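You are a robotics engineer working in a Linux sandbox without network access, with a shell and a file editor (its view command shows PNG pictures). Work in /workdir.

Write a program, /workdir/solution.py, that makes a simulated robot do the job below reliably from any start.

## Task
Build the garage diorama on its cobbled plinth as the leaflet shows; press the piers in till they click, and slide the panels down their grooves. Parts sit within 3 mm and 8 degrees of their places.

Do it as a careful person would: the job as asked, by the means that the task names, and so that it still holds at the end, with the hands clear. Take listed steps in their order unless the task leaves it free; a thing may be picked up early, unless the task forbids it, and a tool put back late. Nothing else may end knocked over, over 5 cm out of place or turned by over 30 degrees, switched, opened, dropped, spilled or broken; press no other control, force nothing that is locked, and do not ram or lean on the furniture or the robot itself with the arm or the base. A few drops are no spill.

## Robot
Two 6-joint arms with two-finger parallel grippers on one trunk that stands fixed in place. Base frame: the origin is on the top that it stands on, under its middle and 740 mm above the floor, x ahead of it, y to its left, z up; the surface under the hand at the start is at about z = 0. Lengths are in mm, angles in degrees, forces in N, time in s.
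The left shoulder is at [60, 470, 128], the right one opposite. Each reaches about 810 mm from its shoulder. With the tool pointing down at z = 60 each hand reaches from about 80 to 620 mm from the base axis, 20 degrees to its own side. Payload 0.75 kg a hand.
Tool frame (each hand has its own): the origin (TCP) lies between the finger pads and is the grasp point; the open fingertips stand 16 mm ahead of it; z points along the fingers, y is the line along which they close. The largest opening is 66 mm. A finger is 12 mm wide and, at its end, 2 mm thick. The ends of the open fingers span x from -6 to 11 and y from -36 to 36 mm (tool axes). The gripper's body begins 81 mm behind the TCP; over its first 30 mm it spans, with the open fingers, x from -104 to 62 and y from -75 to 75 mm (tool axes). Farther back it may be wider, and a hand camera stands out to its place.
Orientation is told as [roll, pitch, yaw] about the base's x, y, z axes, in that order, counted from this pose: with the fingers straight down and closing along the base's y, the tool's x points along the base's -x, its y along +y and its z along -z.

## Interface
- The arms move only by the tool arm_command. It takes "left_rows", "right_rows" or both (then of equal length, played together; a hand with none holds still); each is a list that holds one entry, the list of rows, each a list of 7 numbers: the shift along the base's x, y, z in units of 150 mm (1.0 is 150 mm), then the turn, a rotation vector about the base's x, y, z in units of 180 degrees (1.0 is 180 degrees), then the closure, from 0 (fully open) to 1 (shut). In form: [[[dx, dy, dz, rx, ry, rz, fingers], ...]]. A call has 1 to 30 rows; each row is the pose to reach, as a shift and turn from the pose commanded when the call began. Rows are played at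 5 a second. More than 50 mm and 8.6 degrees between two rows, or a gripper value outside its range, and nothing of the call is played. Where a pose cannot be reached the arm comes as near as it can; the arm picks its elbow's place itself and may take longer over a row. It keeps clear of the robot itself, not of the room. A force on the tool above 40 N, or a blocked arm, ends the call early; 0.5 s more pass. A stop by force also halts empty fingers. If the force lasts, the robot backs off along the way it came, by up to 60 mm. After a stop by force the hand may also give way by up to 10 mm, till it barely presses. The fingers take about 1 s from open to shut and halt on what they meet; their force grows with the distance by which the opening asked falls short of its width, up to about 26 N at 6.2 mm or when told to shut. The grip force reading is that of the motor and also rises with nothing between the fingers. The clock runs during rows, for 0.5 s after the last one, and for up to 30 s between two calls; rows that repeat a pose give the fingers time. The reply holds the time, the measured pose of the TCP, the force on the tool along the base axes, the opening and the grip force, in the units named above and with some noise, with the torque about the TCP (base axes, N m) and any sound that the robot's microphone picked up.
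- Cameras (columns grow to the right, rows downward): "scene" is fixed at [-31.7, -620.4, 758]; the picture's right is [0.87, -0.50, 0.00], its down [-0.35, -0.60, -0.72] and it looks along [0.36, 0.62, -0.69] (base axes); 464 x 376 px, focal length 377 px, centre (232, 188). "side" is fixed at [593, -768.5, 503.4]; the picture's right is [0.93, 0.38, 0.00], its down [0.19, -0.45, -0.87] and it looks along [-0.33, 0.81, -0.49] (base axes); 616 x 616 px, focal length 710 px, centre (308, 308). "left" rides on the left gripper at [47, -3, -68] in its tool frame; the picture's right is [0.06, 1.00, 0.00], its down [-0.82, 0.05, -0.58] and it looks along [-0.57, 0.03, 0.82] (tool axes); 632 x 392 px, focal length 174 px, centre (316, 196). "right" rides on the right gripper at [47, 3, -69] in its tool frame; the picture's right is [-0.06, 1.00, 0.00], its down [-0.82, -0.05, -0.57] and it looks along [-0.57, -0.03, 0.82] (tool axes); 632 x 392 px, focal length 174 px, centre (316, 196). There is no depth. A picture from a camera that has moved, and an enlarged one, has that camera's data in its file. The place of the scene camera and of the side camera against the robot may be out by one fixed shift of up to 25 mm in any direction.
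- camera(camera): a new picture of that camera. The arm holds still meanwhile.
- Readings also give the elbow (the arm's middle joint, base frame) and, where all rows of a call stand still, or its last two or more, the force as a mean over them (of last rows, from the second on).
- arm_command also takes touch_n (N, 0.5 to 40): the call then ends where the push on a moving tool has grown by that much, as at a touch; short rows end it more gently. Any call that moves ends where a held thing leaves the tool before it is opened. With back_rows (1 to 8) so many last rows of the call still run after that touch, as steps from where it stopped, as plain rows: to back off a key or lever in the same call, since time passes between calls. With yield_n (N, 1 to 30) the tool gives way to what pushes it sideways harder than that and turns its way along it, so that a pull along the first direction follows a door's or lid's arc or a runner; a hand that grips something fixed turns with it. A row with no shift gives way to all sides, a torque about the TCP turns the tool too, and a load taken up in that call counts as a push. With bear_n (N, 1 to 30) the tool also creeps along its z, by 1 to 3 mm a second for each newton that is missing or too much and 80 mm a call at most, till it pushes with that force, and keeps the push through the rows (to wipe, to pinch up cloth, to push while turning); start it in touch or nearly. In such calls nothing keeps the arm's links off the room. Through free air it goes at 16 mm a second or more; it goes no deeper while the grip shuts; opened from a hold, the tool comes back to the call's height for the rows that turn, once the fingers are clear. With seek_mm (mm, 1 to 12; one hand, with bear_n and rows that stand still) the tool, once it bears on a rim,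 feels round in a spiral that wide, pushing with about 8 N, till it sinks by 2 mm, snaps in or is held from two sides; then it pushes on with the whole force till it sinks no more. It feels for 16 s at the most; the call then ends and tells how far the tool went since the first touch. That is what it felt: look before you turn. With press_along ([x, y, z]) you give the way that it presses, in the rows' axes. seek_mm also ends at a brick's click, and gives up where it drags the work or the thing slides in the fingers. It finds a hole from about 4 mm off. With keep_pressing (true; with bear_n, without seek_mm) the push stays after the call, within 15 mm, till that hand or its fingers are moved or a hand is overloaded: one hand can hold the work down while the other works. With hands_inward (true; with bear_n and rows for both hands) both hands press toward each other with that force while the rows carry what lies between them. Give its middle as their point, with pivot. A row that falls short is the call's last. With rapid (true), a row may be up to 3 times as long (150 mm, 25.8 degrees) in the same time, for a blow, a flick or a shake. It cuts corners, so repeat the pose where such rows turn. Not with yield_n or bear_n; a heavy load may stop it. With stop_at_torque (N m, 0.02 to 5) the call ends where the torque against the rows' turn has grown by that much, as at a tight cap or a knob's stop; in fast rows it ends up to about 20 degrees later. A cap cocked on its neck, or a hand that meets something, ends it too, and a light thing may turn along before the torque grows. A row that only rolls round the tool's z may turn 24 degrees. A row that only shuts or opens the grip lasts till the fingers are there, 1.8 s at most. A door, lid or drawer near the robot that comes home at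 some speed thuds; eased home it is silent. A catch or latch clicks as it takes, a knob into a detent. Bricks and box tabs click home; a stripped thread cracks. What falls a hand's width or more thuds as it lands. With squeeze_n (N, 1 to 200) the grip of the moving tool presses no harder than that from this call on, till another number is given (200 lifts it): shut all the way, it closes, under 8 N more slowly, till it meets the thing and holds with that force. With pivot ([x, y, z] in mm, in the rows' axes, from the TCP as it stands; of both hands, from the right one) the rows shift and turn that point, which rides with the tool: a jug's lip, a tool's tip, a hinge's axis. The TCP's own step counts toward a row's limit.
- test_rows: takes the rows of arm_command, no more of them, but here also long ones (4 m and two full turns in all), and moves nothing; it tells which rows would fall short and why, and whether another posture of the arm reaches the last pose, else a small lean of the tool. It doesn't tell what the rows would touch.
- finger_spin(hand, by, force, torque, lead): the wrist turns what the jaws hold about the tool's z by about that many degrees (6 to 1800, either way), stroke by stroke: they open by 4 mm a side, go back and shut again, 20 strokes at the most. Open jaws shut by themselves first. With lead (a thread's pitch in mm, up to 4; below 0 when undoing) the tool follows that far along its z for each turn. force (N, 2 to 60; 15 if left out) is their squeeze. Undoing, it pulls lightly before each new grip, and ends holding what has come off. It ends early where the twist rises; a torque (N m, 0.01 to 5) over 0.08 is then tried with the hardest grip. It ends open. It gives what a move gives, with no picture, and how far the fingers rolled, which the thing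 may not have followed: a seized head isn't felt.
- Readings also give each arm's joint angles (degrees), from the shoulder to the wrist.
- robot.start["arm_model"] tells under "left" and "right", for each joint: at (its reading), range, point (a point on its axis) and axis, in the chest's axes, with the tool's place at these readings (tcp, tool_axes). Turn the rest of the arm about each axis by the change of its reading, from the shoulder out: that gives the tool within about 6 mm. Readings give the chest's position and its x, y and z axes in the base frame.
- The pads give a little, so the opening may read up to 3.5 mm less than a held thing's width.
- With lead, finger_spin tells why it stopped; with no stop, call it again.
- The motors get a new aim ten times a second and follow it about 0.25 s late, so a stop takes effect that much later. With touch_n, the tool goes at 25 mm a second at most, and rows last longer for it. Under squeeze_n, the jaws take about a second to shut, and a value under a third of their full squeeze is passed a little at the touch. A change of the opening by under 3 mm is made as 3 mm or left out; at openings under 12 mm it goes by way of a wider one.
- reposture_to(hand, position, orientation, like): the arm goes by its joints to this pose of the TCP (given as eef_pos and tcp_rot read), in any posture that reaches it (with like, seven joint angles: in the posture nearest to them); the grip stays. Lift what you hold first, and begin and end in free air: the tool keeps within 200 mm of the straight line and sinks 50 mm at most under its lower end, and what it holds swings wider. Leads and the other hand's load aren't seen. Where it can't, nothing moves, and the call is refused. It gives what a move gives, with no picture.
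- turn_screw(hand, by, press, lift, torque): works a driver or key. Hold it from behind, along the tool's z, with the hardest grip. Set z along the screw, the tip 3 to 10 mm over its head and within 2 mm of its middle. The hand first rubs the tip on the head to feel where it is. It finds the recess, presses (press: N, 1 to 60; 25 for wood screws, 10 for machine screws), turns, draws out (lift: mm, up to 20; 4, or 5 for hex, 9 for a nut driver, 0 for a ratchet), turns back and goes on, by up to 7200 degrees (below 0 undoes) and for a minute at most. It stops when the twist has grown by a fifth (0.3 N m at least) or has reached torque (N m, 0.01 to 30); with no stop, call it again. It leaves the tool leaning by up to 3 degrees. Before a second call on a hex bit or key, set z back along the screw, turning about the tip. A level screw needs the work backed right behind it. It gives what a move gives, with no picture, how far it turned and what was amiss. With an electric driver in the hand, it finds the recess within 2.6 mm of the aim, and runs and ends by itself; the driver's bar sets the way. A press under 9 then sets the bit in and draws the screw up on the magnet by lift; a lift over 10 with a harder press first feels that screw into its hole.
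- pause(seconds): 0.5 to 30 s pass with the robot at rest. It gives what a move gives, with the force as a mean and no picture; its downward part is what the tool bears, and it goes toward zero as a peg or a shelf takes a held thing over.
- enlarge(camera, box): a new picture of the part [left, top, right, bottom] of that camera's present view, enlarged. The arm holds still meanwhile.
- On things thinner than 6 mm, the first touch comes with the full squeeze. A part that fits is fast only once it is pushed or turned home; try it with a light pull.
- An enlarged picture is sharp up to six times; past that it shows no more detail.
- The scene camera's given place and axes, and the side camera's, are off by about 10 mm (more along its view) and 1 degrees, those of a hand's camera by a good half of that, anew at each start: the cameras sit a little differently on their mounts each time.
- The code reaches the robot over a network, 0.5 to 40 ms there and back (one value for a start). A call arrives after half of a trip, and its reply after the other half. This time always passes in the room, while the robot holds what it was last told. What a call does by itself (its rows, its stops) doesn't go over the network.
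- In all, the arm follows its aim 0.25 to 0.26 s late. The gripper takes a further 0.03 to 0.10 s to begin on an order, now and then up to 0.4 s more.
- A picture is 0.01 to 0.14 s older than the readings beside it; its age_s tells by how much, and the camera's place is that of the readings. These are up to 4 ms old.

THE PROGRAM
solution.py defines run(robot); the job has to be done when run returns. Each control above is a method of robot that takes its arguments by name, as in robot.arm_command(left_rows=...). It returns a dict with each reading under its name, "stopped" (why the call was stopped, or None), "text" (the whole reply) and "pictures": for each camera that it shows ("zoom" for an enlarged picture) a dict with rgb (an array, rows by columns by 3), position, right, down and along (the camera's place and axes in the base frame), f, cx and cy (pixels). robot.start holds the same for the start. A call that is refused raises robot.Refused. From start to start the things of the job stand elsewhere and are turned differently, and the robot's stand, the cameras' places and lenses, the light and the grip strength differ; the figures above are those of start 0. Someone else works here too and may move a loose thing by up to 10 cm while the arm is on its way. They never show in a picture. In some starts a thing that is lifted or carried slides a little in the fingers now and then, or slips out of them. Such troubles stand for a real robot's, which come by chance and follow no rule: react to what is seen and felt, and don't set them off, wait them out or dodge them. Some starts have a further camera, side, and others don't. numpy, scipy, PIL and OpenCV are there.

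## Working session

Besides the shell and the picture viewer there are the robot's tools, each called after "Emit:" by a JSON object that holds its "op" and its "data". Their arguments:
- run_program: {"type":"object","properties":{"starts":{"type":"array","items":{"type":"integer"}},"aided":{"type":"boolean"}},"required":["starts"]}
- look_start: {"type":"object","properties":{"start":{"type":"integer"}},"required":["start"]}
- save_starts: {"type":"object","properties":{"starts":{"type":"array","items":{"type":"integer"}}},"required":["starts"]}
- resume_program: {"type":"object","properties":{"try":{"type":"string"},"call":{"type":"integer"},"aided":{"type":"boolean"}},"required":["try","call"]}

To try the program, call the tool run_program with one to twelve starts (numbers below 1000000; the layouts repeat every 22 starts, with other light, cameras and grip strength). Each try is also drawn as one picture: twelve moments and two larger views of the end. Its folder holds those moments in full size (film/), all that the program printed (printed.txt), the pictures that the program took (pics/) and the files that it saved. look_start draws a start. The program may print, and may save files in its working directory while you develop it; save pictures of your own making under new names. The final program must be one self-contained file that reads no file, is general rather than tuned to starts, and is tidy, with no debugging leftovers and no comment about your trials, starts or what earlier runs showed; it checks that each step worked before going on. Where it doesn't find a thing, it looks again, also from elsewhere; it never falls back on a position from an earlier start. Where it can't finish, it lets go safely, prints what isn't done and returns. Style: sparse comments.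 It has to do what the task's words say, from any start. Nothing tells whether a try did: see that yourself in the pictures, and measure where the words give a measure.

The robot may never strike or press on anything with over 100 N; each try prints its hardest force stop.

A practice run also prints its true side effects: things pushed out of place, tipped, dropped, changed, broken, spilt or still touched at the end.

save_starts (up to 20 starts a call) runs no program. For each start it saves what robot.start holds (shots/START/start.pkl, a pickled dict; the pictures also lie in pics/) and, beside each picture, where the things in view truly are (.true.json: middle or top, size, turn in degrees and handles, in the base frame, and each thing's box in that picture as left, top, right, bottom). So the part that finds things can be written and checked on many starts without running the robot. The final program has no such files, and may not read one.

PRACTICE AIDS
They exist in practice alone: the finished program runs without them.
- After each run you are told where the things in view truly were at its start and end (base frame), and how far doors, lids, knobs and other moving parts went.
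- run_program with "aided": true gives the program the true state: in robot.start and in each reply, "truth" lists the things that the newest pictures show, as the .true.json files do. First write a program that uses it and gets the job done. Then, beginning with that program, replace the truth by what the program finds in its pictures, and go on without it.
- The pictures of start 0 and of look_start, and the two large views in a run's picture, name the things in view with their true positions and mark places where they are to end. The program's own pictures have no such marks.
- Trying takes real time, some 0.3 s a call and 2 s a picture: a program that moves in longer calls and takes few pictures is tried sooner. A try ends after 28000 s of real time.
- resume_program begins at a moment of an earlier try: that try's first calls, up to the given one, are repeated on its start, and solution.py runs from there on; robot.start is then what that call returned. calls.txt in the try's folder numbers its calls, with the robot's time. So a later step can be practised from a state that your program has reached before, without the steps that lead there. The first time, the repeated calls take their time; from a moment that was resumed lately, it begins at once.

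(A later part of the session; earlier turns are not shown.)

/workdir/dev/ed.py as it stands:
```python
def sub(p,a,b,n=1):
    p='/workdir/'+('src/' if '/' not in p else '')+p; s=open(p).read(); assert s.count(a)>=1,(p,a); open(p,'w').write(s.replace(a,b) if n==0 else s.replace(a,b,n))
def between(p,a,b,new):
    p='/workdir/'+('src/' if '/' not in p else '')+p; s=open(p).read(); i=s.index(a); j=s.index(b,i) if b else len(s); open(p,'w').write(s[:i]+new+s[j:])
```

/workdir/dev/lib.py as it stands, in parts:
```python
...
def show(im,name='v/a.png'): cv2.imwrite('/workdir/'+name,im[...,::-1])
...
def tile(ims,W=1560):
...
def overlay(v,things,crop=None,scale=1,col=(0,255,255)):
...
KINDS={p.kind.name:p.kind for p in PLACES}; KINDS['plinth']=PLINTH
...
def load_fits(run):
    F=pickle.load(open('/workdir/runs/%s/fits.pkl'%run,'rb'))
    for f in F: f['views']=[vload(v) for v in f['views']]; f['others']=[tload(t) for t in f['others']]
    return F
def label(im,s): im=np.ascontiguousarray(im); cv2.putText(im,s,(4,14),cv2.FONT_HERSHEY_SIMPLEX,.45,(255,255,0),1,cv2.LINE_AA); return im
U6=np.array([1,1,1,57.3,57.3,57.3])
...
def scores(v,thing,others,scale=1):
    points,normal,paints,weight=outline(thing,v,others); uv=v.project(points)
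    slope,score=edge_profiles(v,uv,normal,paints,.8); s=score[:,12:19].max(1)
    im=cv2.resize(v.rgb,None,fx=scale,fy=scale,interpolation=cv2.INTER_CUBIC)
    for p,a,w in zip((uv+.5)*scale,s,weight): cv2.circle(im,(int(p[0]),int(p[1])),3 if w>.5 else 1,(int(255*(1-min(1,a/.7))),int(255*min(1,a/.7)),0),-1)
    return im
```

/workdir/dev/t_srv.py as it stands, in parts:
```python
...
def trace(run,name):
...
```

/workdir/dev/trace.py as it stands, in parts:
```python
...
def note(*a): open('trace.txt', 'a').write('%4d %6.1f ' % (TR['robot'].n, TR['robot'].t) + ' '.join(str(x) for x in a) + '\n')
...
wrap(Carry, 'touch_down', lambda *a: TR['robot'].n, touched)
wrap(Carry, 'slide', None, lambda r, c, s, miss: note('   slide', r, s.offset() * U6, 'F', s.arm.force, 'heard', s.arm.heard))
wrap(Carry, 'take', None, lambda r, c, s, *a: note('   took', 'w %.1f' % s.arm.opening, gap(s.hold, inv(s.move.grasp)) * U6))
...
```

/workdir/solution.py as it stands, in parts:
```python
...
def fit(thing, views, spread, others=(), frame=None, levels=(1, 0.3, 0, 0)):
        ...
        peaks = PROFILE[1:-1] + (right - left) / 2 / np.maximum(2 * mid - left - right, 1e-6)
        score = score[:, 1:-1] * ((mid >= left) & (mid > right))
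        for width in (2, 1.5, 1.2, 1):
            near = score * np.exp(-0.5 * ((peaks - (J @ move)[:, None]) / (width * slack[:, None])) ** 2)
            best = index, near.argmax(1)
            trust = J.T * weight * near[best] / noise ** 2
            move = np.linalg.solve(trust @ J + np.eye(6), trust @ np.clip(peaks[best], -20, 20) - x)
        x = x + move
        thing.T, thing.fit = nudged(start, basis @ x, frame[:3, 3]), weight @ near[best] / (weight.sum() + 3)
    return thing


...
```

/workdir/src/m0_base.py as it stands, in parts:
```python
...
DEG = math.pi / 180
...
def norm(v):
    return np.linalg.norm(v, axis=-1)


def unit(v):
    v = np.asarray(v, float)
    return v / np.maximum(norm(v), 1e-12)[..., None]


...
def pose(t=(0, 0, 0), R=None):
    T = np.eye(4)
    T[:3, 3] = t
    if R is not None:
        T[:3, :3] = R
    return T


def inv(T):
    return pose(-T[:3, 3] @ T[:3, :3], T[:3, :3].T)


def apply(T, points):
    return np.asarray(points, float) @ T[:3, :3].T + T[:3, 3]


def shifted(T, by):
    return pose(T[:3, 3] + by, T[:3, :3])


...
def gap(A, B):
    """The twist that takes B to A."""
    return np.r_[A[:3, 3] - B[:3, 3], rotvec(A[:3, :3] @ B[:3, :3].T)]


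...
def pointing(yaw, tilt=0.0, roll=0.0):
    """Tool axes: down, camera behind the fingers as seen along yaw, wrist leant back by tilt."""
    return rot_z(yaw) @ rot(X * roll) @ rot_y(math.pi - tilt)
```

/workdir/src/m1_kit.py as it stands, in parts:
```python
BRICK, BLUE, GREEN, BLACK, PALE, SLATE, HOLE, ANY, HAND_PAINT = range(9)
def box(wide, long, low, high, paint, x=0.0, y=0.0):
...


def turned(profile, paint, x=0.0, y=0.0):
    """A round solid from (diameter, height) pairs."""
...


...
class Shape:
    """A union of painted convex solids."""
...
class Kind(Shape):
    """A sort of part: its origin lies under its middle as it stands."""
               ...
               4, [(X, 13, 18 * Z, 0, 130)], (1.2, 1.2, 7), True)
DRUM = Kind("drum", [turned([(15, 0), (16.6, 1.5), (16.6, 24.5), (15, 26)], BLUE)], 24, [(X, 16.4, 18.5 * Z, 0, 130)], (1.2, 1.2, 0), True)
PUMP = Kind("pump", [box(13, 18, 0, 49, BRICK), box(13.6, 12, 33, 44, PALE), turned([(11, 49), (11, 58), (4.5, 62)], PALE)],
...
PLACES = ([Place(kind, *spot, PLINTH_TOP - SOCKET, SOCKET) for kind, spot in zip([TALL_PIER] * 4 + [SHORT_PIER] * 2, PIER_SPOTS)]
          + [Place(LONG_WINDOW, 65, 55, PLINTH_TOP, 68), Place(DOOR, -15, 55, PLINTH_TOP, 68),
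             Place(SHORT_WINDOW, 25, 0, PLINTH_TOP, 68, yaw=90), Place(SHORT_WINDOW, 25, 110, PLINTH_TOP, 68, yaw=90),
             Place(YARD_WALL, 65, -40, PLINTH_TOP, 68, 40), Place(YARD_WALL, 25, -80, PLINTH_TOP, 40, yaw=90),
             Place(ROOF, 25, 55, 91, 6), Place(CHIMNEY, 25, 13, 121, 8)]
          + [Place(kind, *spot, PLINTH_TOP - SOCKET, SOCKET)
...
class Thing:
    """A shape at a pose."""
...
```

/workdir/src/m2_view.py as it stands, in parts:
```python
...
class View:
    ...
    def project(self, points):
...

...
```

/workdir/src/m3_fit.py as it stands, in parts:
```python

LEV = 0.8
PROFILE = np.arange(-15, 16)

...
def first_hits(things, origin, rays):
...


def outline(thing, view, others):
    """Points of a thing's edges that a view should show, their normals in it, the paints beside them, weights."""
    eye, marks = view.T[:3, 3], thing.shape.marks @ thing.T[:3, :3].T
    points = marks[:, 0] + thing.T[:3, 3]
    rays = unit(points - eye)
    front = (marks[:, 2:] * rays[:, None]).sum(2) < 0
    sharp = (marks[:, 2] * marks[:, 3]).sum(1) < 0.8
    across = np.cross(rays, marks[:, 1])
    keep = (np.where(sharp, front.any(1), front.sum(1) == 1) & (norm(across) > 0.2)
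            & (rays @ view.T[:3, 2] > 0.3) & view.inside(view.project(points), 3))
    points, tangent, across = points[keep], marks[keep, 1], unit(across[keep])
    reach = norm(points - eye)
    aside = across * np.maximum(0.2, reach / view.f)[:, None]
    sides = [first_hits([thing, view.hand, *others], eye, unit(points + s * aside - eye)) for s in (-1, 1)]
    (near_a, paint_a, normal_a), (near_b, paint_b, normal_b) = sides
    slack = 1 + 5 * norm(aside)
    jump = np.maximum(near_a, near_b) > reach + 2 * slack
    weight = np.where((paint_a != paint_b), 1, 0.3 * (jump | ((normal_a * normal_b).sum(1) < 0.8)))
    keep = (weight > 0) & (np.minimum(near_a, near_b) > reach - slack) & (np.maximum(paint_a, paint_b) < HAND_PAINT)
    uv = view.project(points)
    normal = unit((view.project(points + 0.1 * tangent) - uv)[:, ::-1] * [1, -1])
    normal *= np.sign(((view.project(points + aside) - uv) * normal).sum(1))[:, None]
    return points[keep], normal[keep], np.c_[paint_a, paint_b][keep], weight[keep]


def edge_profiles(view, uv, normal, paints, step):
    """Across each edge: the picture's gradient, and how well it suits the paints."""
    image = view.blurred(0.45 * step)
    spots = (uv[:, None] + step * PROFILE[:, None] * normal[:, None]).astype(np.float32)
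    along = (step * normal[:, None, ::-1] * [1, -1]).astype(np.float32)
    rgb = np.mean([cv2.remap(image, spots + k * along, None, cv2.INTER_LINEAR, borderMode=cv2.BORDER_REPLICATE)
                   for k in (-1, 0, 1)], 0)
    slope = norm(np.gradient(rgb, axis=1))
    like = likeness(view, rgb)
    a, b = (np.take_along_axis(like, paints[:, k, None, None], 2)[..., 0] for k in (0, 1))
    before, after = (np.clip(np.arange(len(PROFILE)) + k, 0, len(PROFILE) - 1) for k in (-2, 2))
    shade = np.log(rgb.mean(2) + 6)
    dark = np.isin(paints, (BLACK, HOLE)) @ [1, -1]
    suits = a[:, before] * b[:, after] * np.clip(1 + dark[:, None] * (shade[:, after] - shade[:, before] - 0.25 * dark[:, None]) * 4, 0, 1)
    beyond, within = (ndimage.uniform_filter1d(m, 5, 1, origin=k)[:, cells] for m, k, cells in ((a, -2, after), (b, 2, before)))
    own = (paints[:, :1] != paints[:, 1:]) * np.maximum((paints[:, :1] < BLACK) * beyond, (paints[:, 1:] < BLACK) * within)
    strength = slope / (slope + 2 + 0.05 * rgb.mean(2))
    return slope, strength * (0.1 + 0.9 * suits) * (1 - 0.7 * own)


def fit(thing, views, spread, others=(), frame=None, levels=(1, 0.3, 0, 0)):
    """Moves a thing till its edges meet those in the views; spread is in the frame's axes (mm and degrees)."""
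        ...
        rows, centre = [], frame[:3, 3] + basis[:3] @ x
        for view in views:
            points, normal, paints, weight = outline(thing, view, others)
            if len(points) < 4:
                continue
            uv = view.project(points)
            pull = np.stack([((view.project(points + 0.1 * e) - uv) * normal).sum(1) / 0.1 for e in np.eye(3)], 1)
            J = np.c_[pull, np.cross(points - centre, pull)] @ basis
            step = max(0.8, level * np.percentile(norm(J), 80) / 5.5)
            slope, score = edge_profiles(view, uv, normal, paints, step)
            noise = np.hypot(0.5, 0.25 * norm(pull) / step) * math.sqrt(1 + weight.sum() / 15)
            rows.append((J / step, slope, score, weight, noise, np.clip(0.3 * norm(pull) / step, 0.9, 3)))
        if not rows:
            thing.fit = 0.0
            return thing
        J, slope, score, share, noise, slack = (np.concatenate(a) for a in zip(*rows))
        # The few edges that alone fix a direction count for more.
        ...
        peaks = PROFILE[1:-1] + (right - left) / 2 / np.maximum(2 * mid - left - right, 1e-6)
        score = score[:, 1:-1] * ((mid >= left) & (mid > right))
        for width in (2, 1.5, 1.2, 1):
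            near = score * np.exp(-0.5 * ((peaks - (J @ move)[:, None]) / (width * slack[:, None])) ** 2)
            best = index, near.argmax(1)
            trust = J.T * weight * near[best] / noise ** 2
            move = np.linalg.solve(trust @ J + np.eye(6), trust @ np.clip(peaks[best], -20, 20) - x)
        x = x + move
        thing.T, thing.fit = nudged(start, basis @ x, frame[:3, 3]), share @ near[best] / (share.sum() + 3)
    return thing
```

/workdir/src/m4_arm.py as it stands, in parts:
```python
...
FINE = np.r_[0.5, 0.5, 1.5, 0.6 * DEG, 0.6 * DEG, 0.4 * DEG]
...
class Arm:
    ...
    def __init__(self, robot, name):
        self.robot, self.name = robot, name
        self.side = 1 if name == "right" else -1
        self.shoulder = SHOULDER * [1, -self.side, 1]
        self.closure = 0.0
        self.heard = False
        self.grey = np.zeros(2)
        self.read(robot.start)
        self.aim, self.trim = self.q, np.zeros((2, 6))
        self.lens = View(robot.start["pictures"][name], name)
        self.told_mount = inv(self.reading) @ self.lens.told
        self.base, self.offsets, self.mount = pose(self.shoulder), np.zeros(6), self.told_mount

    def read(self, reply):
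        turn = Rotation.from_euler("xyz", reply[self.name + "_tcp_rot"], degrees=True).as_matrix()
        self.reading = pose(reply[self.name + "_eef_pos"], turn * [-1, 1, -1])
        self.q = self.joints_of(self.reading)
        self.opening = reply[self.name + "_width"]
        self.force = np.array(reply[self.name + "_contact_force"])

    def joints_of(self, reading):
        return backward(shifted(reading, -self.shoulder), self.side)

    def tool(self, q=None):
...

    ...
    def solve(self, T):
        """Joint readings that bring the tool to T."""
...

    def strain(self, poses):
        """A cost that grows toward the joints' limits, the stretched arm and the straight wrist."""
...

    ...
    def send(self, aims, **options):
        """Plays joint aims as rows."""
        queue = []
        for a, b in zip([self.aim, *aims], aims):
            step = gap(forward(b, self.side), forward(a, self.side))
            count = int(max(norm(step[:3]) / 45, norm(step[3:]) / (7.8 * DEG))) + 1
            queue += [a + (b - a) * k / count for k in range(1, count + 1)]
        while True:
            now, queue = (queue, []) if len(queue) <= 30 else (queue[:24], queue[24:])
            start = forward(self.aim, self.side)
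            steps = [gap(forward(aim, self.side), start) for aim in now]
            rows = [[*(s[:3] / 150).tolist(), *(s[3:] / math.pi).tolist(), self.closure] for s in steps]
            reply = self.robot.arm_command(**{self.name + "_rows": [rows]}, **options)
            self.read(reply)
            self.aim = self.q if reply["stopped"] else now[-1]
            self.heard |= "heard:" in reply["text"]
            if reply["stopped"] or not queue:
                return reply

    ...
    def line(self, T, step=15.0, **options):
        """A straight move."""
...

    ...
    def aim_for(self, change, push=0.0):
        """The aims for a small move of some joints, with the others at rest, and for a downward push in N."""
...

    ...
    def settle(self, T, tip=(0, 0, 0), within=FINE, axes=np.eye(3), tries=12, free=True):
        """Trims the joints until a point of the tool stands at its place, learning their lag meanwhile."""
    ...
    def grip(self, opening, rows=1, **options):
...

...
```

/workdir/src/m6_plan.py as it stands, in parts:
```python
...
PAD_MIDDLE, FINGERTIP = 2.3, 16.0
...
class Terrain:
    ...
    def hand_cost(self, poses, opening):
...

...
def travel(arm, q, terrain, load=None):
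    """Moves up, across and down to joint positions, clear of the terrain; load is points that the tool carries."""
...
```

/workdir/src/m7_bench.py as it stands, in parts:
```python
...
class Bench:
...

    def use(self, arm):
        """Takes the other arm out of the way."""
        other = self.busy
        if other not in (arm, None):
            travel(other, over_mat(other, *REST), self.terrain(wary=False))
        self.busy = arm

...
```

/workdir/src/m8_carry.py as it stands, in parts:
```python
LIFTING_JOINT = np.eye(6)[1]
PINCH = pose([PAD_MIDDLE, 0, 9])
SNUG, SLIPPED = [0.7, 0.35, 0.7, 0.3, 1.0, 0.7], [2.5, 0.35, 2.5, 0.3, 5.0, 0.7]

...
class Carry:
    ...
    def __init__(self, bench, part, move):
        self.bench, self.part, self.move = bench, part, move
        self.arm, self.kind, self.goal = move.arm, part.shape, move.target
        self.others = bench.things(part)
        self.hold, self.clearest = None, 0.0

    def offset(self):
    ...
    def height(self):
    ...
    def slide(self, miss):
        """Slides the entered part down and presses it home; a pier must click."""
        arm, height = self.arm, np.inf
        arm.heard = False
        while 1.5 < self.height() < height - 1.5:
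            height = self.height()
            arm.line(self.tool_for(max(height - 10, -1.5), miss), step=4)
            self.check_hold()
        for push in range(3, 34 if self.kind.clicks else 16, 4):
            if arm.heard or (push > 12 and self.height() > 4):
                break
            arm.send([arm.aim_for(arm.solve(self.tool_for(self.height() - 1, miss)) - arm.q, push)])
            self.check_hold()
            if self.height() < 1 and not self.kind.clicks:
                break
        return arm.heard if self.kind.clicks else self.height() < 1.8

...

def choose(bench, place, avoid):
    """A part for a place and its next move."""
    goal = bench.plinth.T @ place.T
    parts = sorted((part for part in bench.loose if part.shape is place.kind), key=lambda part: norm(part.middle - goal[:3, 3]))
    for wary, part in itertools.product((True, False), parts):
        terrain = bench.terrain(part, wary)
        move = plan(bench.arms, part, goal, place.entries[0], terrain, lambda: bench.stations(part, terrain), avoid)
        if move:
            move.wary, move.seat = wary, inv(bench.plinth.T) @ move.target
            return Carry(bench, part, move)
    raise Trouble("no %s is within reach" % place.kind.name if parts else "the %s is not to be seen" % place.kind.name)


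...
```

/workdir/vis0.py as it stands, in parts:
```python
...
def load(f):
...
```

View /workdir/v/a.png

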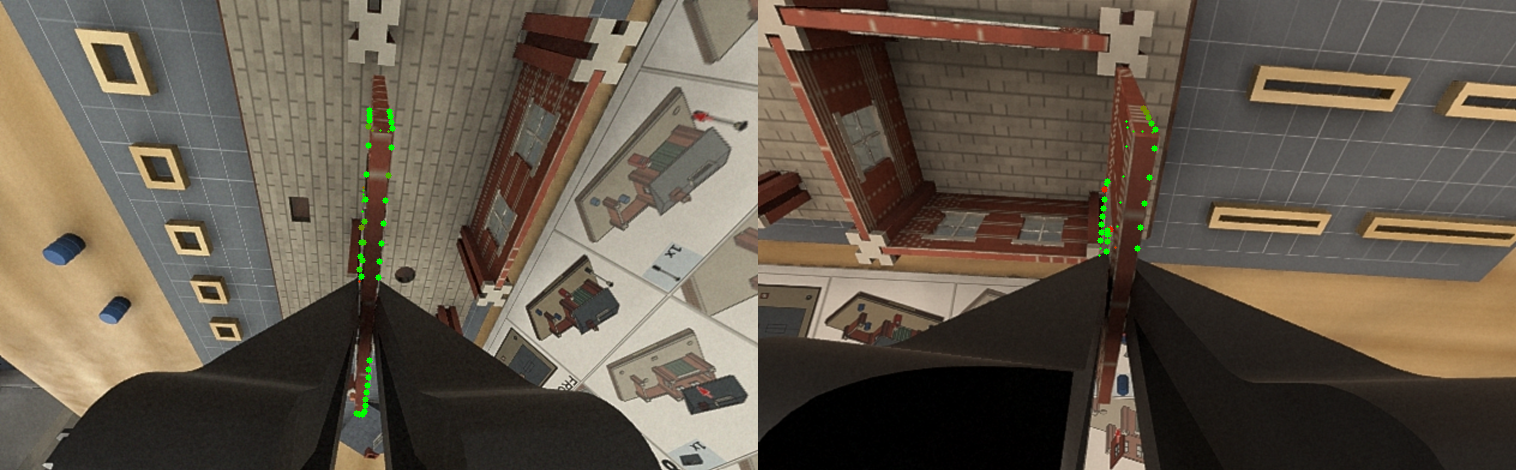

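```bash
cd /workdir && python3 - <<'E'
exec(open('/workdir/dev/ed.py').read())
sub('m3_fit.py','''    sides = [first_hits([thing, view.hand, *others], eye, unit(points + s * aside - eye)) for s in (-1, 1)]
    (near_a, paint_a, normal_a), (near_b, paint_b, normal_b) = sides
''','''    hits = first_hits([thing, view.hand, *others], eye, unit(np.r_[points - aside, points, points + aside] - eye))
    (near_a, near, near_b), (paint_a, _, paint_b), (normal_a, _, normal_b) = (np.split(a, 3) for a in hits)
''')
sub('m3_fit.py','''    keep = (weight > 0) & (np.minimum(near_a, near_b) > reach - slack) & (np.maximum(paint_a, paint_b) < HAND_PAINT)''',
'''    keep = (weight > 0) & (near > reach - 0.6) & (np.maximum(paint_a, paint_b) < HAND_PAINT)''')
E
cat > dev/t_hand.py <<'E'
exec(open('/workdir/dev/lib.py').read())
import sys
ims=[]
for run,idx in (('023_start1',(68,71,73,76,84,90)),('023_start0',(84,87,91,96,101,124,153,154,157))):
  F=load_fits(run)
  for i in idx:
    f=F[i]; v=f['views'][0]; t=Thing(KINDS[f['name']],f['T0']); tool=v.hand.T
    for sp in ([1.2,.35,.7,.3,1.5,.7],): fit(t,[v],sp if i!=153 else f['spread'],f['others'],f['frame'])
    print(i,'%.2f'%t.fit,gap(inv(tool)@t.T,inv(tool)@f['T0'])*U6,(inv(tool)@t.T)[:3,3],'pitch %.1f'%(np.arcsin((inv(tool)@t.T)[0,2])/DEG))
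    C=apply(t.T,t.shape.solids[0][0]); C=C[C[:,2]<C[:,2].min()+8]; c=C[(C@tool[:3,0]).argmax()]
    ims.append(label(overlay(v,[t],crop=Thing(Shape([box(18,18,-4,4,0)]),pose(c)) if t.shape is not DRUM else t,scale=250),'%d f%.0f'%(i,v.f)))
show(tile(ims))
E
python3 dev/t_hand.py
```

```text
68 0.53 [-0.9  -0.04 -0.25 -0.02  0.71  0.12] [11.65  0.07 66.95] pitch -10.8
71 0.58 [-0.77 -0.04 -0.08  0.05  0.44  0.14] [11.29 -0.11 67.18] pitch -10.2
73 0.57 [-1.26  0.2   0.75 -0.03  0.11  0.22] [11.34  0.04 67.97] pitch -10.5
76 0.52 [-1.84 -0.02  0.67  0.05 -0.54  0.07] [10.97 -0.12 67.7 ] pitch -10.3
84 0.54 [-1.83 -0.09  0.96 -0.03 -1.1   0.09] [10.69 -0.06 67.87] pitch -9.8
90 0.55 [-2.76 -0.17  0.32  0.01 -1.99  0.16] [ 9.35 -0.19 66.52] pitch -8.5
84 0.45 [-0.5   0.11  0.08 -0.15 -0.29  0.13] [12.25  0.28 66.09] pitch -9.6
87 0.51 [ 2.54  0.42 -0.38 -0.16  2.3   0.18] [13.15  0.15 65.92] pitch -10.4
91 0.52 [ 2.06  0.31 -0.28 -0.17  1.94 -0.06] [13.17  0.03 65.68] pitch -10.4
96 0.55 [ 0.02  0.05  0.    0.01 -0.29  0.18] [ 4.01  0.14 35.54] pitch -4.8
101 0.57 [-0.98 -0.02  0.25 -0.03 -0.91  0.06] [14.77  0.4  32.  ] pitch -29.2
124 0.51 [ 0.72 -0.18 -0.49  0.13  1.04  0.04] [19.43  0.31 32.04] pitch -41.3
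153 0.36 [ 0.78 -0.07 -0.26  0.05 -0.01  0.22] [15.17 -0.45 48.96] pitch -20.0
154 0.38 [-0.52 -0.1  -0.15 -0.01 -0.07  0.02] [ 7.29  0.33 23.71] pitch -20.0
157 0.08 [ 0.47 -0.07 -0.04  0.   -0.01  0.02] [ 6.25 -0.1  26.85] pitch -22.1
```

View /workdir/v/a.png

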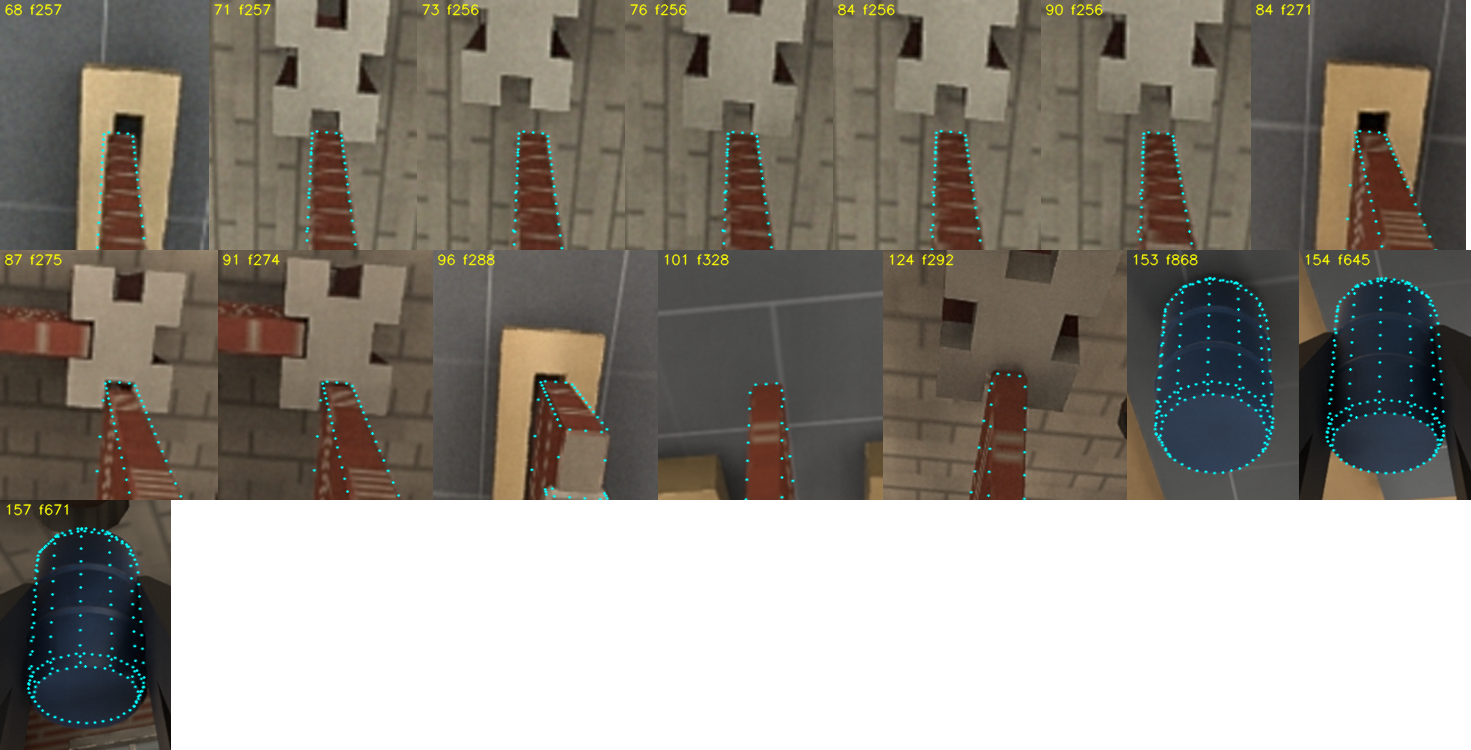

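```bash
cd /workdir && cat > /tmp/a.py <<'E'
exec(open('/workdir/dev/lib.py').read())
F=load_fits('023_start0'); print([(i,f['who'],round(f['fit'],2)) for i,f in enumerate(F) if f['name']=='drum' and f['who']!='measure'])
fs=[F[153],F[154],dict(F[157])]; fs[2]['T0']=fs[2]['views'][0].hand.T@inv(F[154]['views'][0].hand.T)@F[154]['T']
res=[]
def ev(top,body,bot,H,ch):
    K=Kind('d',[turned([(bot,0),(body,ch),(body,H-ch),(top,H)],BLUE)],24,[],0)
    ts=[fit(Thing(K,f['T0']),f['views'],[1,1,.4,.3,.3,.1] if f['who']=='approach' else [1,.4,1,.3,.5,.1],f['others'],f['frame']) for f in fs]
    return ts
for p in itertools.product((14,14.7,15.4),(15.5,16,16.6),(14,15,15.9),(26,),(1,3)):
    if p[2]>p[1]: continue
    ts=ev(*p); res.append((sum(t.fit for t in ts),p,[round(t.fit,2) for t in ts]))
res.sort(reverse=True)
for r in res[:8]: print(r)
ts=ev(*res[0][1]); ims=[]
for t,f in zip(ts,fs):
    v=f['views'][0]; a=scores(v,t,f['others'],1.6); uv=v.project(t.middle)*1.6; ims.append(np.clip(a[max(0,int(uv[1])-230):int(uv[1])+230,int(uv[0])-170:int(uv[0])+170]*1.6,0,255).astype(np.uint8))
show(tile(ims))
E
python3 /tmp/a.py
```

```text
[(153, 'approach', np.float64(0.3)), (168, 'approach', np.float64(0.2))]
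(np.float64(0.9068735036676003), (15.4, 16.6, 15, 26, 1), [np.float64(0.35), np.float64(0.43), np.float64(0.13)])
(np.float64(0.8905201279412625), (15.4, 16.6, 14, 26, 1), [np.float64(0.35), np.float64(0.4), np.float64(0.14)])
(np.float64(0.869563039292783), (14.7, 16.6, 14, 26, 1), [np.float64(0.34), np.float64(0.37), np.float64(0.16)])
(np.float64(0.8694291335903004), (14.7, 16.6, 15, 26, 1), [np.float64(0.34), np.float64(0.38), np.float64(0.15)])
(np.float64(0.8537025192147762), (15.4, 16, 14, 26, 1), [np.float64(0.32), np.float64(0.4), np.float64(0.14)])
(np.float64(0.8451440029680052), (14.7, 16, 14, 26, 1), [np.float64(0.32), np.float64(0.39), np.float64(0.14)])
(np.float64(0.8424808184969612), (15.4, 16.6, 15.9, 26, 1), [np.float64(0.33), np.float64(0.37), np.float64(0.14)])
(np.float64(0.8372826669341366), (15.4, 16.6, 15.9, 26, 3), [np.float64(0.31), np.float64(0.38), np.float64(0.15)])
```

View /workdir/v/a.png

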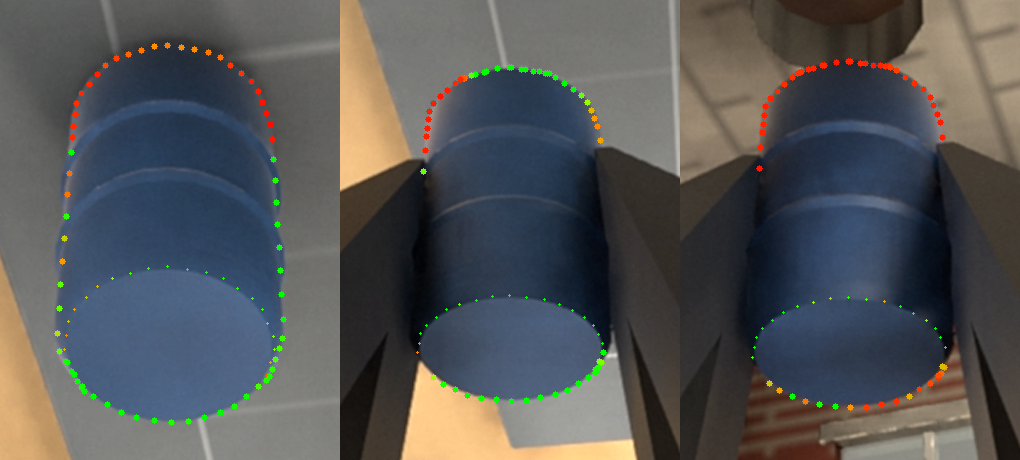

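```bash
cd /workdir && python3 - <<'E'
exec(open('/workdir/dev/ed.py').read())
sub('m1_kit.py','turned([(15, 0), (16.6, 1.5), (16.6, 24.5), (15, 26)], BLUE)','turned([(15, 0), (16.6, 1), (16.6, 25), (15.4, 26)], BLUE)')
sub('m3_fit.py','''    suits = a[:, before] * b[:, after] * np.clip(1 + dark[:, None] * (shade[:, after] - shade[:, before] - 0.25 * dark[:, None]) * 4, 0, 1)
''','''    # Glossy paint shows its colour only a little way in from its edge.
    deep_a, deep_b = (np.maximum(m, 0.7 * ndimage.maximum_filter1d(m, 5, 1, origin=k)) for m, k in ((a, 2), (b, -2)))
    contrast = dark[:, None] * (shade[:, after] - shade[:, before] - 0.25 * dark[:, None])
    suits = deep_a[:, before] * deep_b[:, after] * np.clip(1 + 4 * contrast, 0, 1)
''')
sub('m3_fit.py','step = max(0.8, level * np.percentile(norm(J), 80) / 5.5)','step = max(0.8, 0.22 * np.median(norm(pull)), level * np.percentile(norm(J), 80) / 5.5)')
E
python3 dev/t_hand.py | cut -c1-110; cat > dev/t_refit.py <<'E'
exec(open('/workdir/dev/lib.py').read())
import sys,collections
R=collections.defaultdict(list)
for run in sys.argv[1:]:
  for f in load_fits(run):
    if f['name']=='seat' or (f['who']=='measure' and f['spread'][0]>2): continue
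    t=fit(Thing(KINDS[f['name']],f['T0']),f['views'],f['spread'],f['others'],f['frame']); R[f['name'],f['who']].append((f['fit'],t.fit,norm(t.T[:3,3]-f['T'][:3,3])))
for k in sorted(R): a=np.array(R[k]); print(k,len(a),'old',np.percentile(a[:,0],[0,50]),'new',np.percentile(a[:,1],[0,50]),'moved',np.percentile(a[:,2],[50,100]))
E
python3 dev/t_refit.py 023_start0 023_start1 023_start3
```

```text
68 0.52 [-0.98 -0.07  0.02  0.   -0.12  0.1 ] [11.57  0.04 67.22] pitch -9.9
71 0.58 [-0.83 -0.06  0.19  0.05 -0.07  0.12] [11.23 -0.13 67.45] pitch -9.7
73 0.58 [-1.63  0.15  0.26 -0.   -2.16  0.25] [10.97 -0.02 67.48] pitch -8.3
76 0.58 [-2.07 -0.06  0.28  0.05 -1.64  0.01] [10.75 -0.16 67.3 ] pitch -9.2
84 0.55 [-1.94 -0.12  0.34 -0.02 -1.24  0.1 ] [10.57 -0.08 67.25] pitch -9.7
90 0.55 [-2.76 -0.11  0.31 -0.03 -1.97  0.18] [ 9.35 -0.13 66.51] pitch -8.5
84 0.47 [-0.5   0.15  0.07 -0.16 -0.29  0.08] [12.25  0.32 66.08] pitch -9.6
87 0.52 [ 2.54  0.42 -0.48 -0.15  2.34  0.19] [13.16  0.15 65.82] pitch -10.4
91 0.53 [ 2.06  0.34 -0.4  -0.17  2.06 -0.03] [13.17  0.06 65.56] pitch -10.5
96 0.60 [ 0.01  0.07 -0.01 -0.   -0.26  0.15] [ 3.99  0.16 35.53] pitch -4.9
101 0.60 [-0.98 -0.03  0.25 -0.01 -0.88  0.05] [14.78  0.38 32.  ] pitch -29.3
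124 0.46 [ 0.11 -0.17 -1.14  0.04  2.43 -0.13] [18.82  0.33 31.39] pitch -42.7
153 0.46 [ 0.95 -0.07 -0.24  0.1   0.07  0.28] [15.35 -0.45 48.97] pitch -20.1
154 0.56 [-0.61 -0.12  0.08 -0.02  0.24  0.03] [ 7.2   0.31 23.94] pitch -20.3
157 0.19 [-0.07  0.02 -0.29  0.   -0.77 -0.01] [ 5.71 -0.01 26.6 ] pitch -21.4
('chimney', 'approach') 1 old [0.53 0.53] new [0.63 0.63] moved [0.46 0.46]
('chimney', 'confirm') 1 old [0.53 0.53] new [0.59 0.59] moved [0.11 0.11]
('chimney', 'measure') 5 old [0.5  0.52] new [0.56 0.58] moved [0.05 0.52]
('door panel', 'approach') 2 old [0.54 0.54] new [0.42 0.51] moved [0.85 1.43]
('door panel', 'confirm') 1 old [0.52 0.52] new [0.42 0.42] moved [0.76 0.76]
('door panel', 'measure') 29 old [0.47 0.66] new [0.49 0.56] moved [2.01 2.96]
('drum', 'approach') 2 old [0.2  0.25] new [0.46 0.46] moved [0.6  0.67]
('drum', 'measure') 23 old [0.05 0.1 ] new [0.03 0.13] moved [0.27 0.99]
('long window panel', 'approach') 2 old [0.39 0.4 ] new [0.42 0.43] moved [0.89 1.48]
('long window panel', 'confirm') 2 old [0.48 0.49] new [0.42 0.43] moved [0.33 0.35]
('long window panel', 'measure') 9 old [0.32 0.58] new [0.34 0.54] moved [0.29 0.77]
('roof', 'approach') 1 old [0.4 0.4] new [0.42 0.42] moved [0.08 0.08]
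('roof', 'confirm') 1 old [0.41 0.41] new [0.43 0.43] moved [0.05 0.05]
('roof', 'measure') 4 old [0.36 0.38] new [0.34 0.38] moved [0.06 0.07]
('roof', 'sight_seat') 1 old [0.42 0.42] new [0.45 0.45] moved [0.1 0.1]
('short pier', 'approach') 10 old [0.34 0.63] new [0.32 0.65] moved [0.03 0.18]
('short pier', 'confirm') 5 old [0.62 0.67] new [0.57 0.7 ] moved [0.17 0.39]
('short pier', 'measure') 28 old [0.5 0.6] new [0.49 0.62] moved [0.04 0.13]
('short window panel', 'approach') 2 old [0.48 0.51] new [0.52 0.53] moved [0.37 0.58]
('short window panel', 'confirm') 2 old [0.49 0.49] new [0.5  0.52] moved [0.26 0.28]
('short window panel', 'measure') 11 old [0.34 0.49] new [0.46 0.49] moved [0.61 2.43]
('tall pier', 'approach') 12 old [0.47 0.53] new [0.49 0.52] moved [0.07 0.27]
('tall pier', 'confirm') 12 old [0.52 0.59] new [0.46 0.59] moved [0.11 0.55]
('tall pier', 'measure') 51 old [0.58 0.65] new [0.59 0.67] moved [0.03 0.08]
('yard panel', 'approach') 3 old [0.46 0.47] new [0.52 0.54] moved [0.26 0.57]
('yard panel', 'confirm') 3 old [0.38 0.57] new [0.46 0.6 ] moved [0.72 1.34]
('yard panel', 'measure') 25 old [0.47 0.55] new [0.49 0.58] moved [0.7  1.03]
```

```bash
cd /workdir && python3 - <<'E'
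import pickle
L=pickle.load(open('runs/023_start0/log.pkl','rb'))
for e in L:
    if 'heard' in e['reply'].get('text','') and e['n'] in (127,458,472): print(e['n'],e['name'],{k:v for k,v in e['reply'].items() if 'heard' in k or 'sound' in k},[l for l in e['reply']['text'].split('\n') if 'heard' in l])
print([ (e['name'],list(e['reply'])) for e in L if e['name']=='enlarge'][0])
print(set(e['name'] for e in L if 'heard' in e['reply'].get('text','')), set(l for e in L for l in e['reply'].get('text','').split('\n') if 'heard' in l))
E
```

```text
127 arm_command {'heard': 'snap'} ['heard: snap']
458 arm_command {'heard': 'snap, snap'} ['heard: snap, snap']
472 arm_command {'heard': 'snap, pop'} ['heard: snap, pop']
('enlarge', ['stopped', 'text', '2.73 times; it has an f, cx and cy of its own'])
{'arm_command'} {'heard: pop, pop', 'heard: snap, pop', 'heard: snap', 'heard: pop', 'heard: snap, snap'}
```

```bash
cd /workdir && python3 - <<'E'
exec(open('/workdir/dev/ed.py').read())
sub('m3_fit.py','LEV = 0.8\n','')
sub('m3_fit.py','** LEV','** 0.8')
sub('m3_fit.py','share @ near[best] / (share.sum() + 3)','weight @ near[best] / (weight.sum() + 3)')
sub('m4_arm.py','        self.heard = False\n','        self.clicks = 0\n')
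sub('m4_arm.py','''            self.heard |= "heard:" in reply["text"]
''','')
sub('m4_arm.py','''        self.force = np.array(reply[self.name + "_contact_force"])
''','''        self.force = np.array(reply[self.name + "_contact_force"])
        heard = reply.get("heard") or ""
        self.clicks += heard.count("snap") - heard.count("pop")
''')
sub('m7_bench.py','''    def use(self, arm):''','''    def unlatched(self):
        """How many of the built piers have been heard to pop out of their click."""
        return sum(part.shape.clicks for part in self.built) - sum(arm.clicks for arm in self.arms)

    def use(self, arm):''')
sub('m8_carry.py','''        arm, height = self.arm, np.inf
        arm.heard = False
''','''        arm, height = self.arm, np.inf

        def home():
            return self.bench.unlatched() < self.unlatched if self.kind.clicks else self.height() < 1

''')
sub('m8_carry.py','''            if arm.heard or (push > 12 and self.height() > 4):''','''            if home() or (push > 12 and self.height() > 4):''')
sub('m8_carry.py','''            if self.height() < 1 and not self.kind.clicks:
                break
        return arm.heard if self.kind.clicks else self.height() < 1.8''','''        return home() or (self.height() < 2 and not self.kind.clicks)''')
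sub('m8_carry.py','''        self.hold, self.clearest = None, 0.0
''','''        self.hold, self.clearest, self.unlatched = None, 0.0, bench.unlatched()
''')
sub('m8_carry.py','''def choose(bench''','''def press(bench, spot, done, most=26):
    """Pushes down on a spot with shut fingers, harder and harder till it is done."""
    turns = [pointing(yaw * DEG, lean * DEG) for yaw in range(0, 360, 30) for lean in range(0, 50, 10)]
    tools = np.array([pose(spot + 6 * Z - R @ TIPS, R) for R in turns])
    terrain = bench.terrain(wary=False)
    cost = terrain.hand_cost(tools, 0) + 6 * (1 + tools[:, 2, 2])
    costs = np.array([cost + arm.strain(tools) + 0.7 * (arm is not bench.busy) for arm in bench.arms])
    if costs.min() == np.inf:
        return
    side, index = np.unravel_index(costs.argmin(), costs.shape)
    arm, tool = bench.arms[side], tools[index]
    bench.use(arm)
    travel(arm, arm.solve(shifted(tool, 25 * Z)), terrain)
    arm.grip(0)
    arm.line(tool, step=8)
    arm.settle(tool, TIPS, FINE * 2.5)
    for push in range(2, most + 1, 4):
        arm.send([arm.aim_for(arm.solve(shifted(tool, -7 * Z)) - arm.q, push)])
        if done():
            break
    arm.line(shifted(tool, 25 * Z), step=8)


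def choose(bench''')
sub('m8_carry.py','PINCH = pose([PAD_MIDDLE, 0, 9])\n','PINCH, TIPS = pose([PAD_MIDDLE, 0, 9]), np.array([PAD_MIDDLE, 0, FINGERTIP])\n')
sub('dev/trace.py',"'heard', s.arm.heard","'unlatched', s.bench.unlatched()")
E
cat > dev/d9.py <<'E'
def install(bench, place, *a):
    if PLACES.index(place) != 10: return
    bench.arms[0].clicks = 3; bench.arms[1].clicks = 0
    for p in bench.built[:4]:
        note('PRESS', p.T[:3, 3], bench.unlatched())
        def done(): a = bench.busy; note('    z', apply(a.tool(), TIPS) - p.T[:3, 3], a.force, bench.unlatched()); return False
        press(bench, p.T[:3, 3] + 76 * Z, done)
    note('end', bench.unlatched())
E
python3 dev/res.py 023_start0 10; ./build.sh dev/trace.py dev/_res.py dev/d9.py
```

```text
call 394
1806 solution.py
```

Emit:
{"op": "resume_program", "data": {"try": "023_start0", "call": 394}}

```text
start 0: the program ran to its end; ended at 588 s after 45 calls; force stops 0; side effects: none; picture: runs/024_start0/film.png
truly, at the start (base frame, mm): long window panel middle [475.0, 370.0, 39.0], turned -90.0 degrees; garage door panel middle [400.0, 370.0, 39.0], turned -90.0 degrees; short window panel middle [475.0, 243.0, 39.0], turned -90.0 degrees; short window panel middle [400.0, 243.0, 39.0], turned -90.0 degrees; low yard panel middle [315.0, 370.0, 23.0], turned -90.0 degrees; low yard panel middle [315.0, 250.0, 23.0], turned -90.0 degrees; slate roof middle [465.0, -302.0, 28.0], turned -81.0 degrees; brick chimney middle [340.0, -386.0, 22.0], turned -35.0 degrees; petrol dispenser middle [325.0, -275.0, 36.0], turned -90.0 degrees; street lantern post middle [325.0, -345.0, 58.0], turned -90.0 degrees; blue oil drum middle [208.0, -311.0, 18.0], turned -35.0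 degrees; blue oil drum middle [234.0, -395.0, 18.0], turned -147.0 degrees; tall brick pier middle [243.0, 155.0, 43.0], turned -90.0 degrees; tall brick pier middle [243.0, 99.0, 43.0], turned -90.0 degrees; tall brick pier middle [243.0, 43.0, 43.0], turned -90.0 degrees; tall brick pier middle [243.0, -13.0, 43.0], turned -90.0 degrees
truly, at the end (base frame, mm): long window panel middle [467.0, 69.0, 63.0], turned 89.0 degrees; garage door panel middle [387.0, 69.0, 63.0], turned 90.0 degrees; short window panel middle [427.0, 124.0, 63.0], turned 0.0 degrees; short window panel middle [427.0, 14.0, 63.0], turned 0.0 degrees; low yard panel middle [315.0, 370.0, 23.0], turned -90.0 degrees; low yard panel middle [315.0, 250.0, 23.0], turned -90.0 degrees; slate roof middle [465.0, -302.0, 28.0], turned -81.0 degrees; brick chimney middle [340.0, -386.0, 22.0], turned -35.0 degrees; petrol dispenser middle [325.0, -275.0, 36.0], turned -90.0 degrees; street lantern post middle [325.0, -345.0, 58.0], turned -90.0 degrees; blue oil drum middle [208.0, -311.0, 18.0], turned -35.0 degrees; blue oil drum middle [234.0, -395.0, 18.0], turned -147.0 degrees; tall brick pier middle [387.0, 124.0, 59.0], turned -1.0 degrees; tall brick pier middle [467.0, 124.0, 59.0], turned 0.0 degrees; tall brick pier middle [387.0, 15.0, 59.0], turned 180.0 degrees; tall brick pier middle [467.0, 14.0, 59.0], turned 179.0 degrees
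The diorama is built.
 | calls 439 t 587.9 real 62
```

```bash
cd /workdir && cut -c1-120 runs/024_start0/trace.txt
```

```text
 394    0.0 PRESS [110.47   0.06  20.83] 3
 397  543.5         settle True 0 [-0.83  0.97  0.7  -0.28 -0.    0.03] q3 52
 398  544.3    !!  heard: snap
 398  544.3     z [ 0.7  -1.14 78.62] [ 11.8 -13.1   4.4] 2
 399  545.0     z [ 0.56 -0.92 78.59] [ 11.6 -13.1   5.7] 2
 400  545.7     z [ 0.1  -0.54 78.42] [-5.3  6.6 13.2] 2
 401  546.5     z [-0.04 -0.58 78.31] [-1.1  0.9 21.8] 2
 402  547.2     z [-0.04 -0.44 78.33] [-7.2  8.7 19.1] 2
 403  547.9     z [ 0.23 -0.77 78.12] [ 9.1 -8.5 36.9] 2
 404  548.6     z [ 0.01 -0.53 78.01] [-2.6  2.8 35. ] 2
 405  550.4 PRESS [110.35 110.06  20.68] 2
 408  554.5         settle True 0 [ 0.94  0.64 -0.81  0.06  0.12 -0.15] q3 70
 409  555.2    !!  heard: snap
 409  555.2     z [-1.07 -0.18 77.43] [-4.1  3.7  6.5] 1
 410  556.0     z [-1.12 -0.32 77.31] [ 3.7 -4.3 15.9] 1
 411  556.7     z [-1.05 -0.32 77.32] [-10.9   8.2  13.9] 1
 412  557.4     z [-1.18 -0.31 77.13] [-4.3  2.9 19.5] 1
 413  558.2     z [-1.08 -0.41 77.13] [ 2.6 -2.1 27.7] 1
 414  558.9     z [-1.12 -0.51 77.06] [-0.6 -1.2 30.5] 1
 415  559.6     z [-1.07 -0.38 76.93] [ 3.9 -4.8 37.4] 1
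 416  561.3 PRESS [30.47 -0.03 20.73] 1
 419  565.5         settle True 0 [ 1.19  0.37  1.43 -0.1  -0.05 -0.01] q3 59
 420  566.4    !!  heard: snap
 420  566.4     z [-1.02 -0.45 77.54] [ 0.4 -0.5 12.1] 0
 421  567.2     z [-0.74 -0.33 77.55] [-9.3 13.2  9.3] 0
 422  567.9     z [-0.82 -0.4  77.54] [ 0.5 -3.3 21. ] 0
 423  568.6     z [-0.83 -0.3  77.54] [-0.1  0.3 19.9] 0
 424  569.4     z [-0.77 -0.35 77.46] [-9.2 10.5 20.3] 0
 425  570.1     z [-0.87 -0.25 77.36] [-2.1  3.2 30.6] 0
 426  570.8     z [-0.96 -0.35 77.36] [ 2.6 -3.4 37. ] 0
 427  572.5 PRESS [ 30.35 109.97  20.93] 0
 430  577.7         settle True 0 [ 0.4   0.28  0.74 -0.19 -0.08 -0.19] q3 77
 431  578.5     z [-0.62 -0.13 76.21] [ 3.9 -3.9 12.2] 0
 432  579.2     z [-0.55 -0.2  76.23] [-9.3 10.9  7.9] 0
 433  579.9     z [-0.51 -0.25 76.07] [ 1.3 -2.1 19.5] 0
 434  580.6     z [-0.48 -0.24 76.05] [-0.4  0.6 23.9] 0
 435  581.4     z [-0.58 -0.34 75.95] [-1.3  1.4 25.8] 0
 436  582.1     z [-0.58 -0.34 75.95] [-2.7  1.2 28.4] 0
 437  582.8     z [-0.58 -0.24 75.85] [ 1.6 -2.4 35.4] 0
 438  584.6 end 0
```

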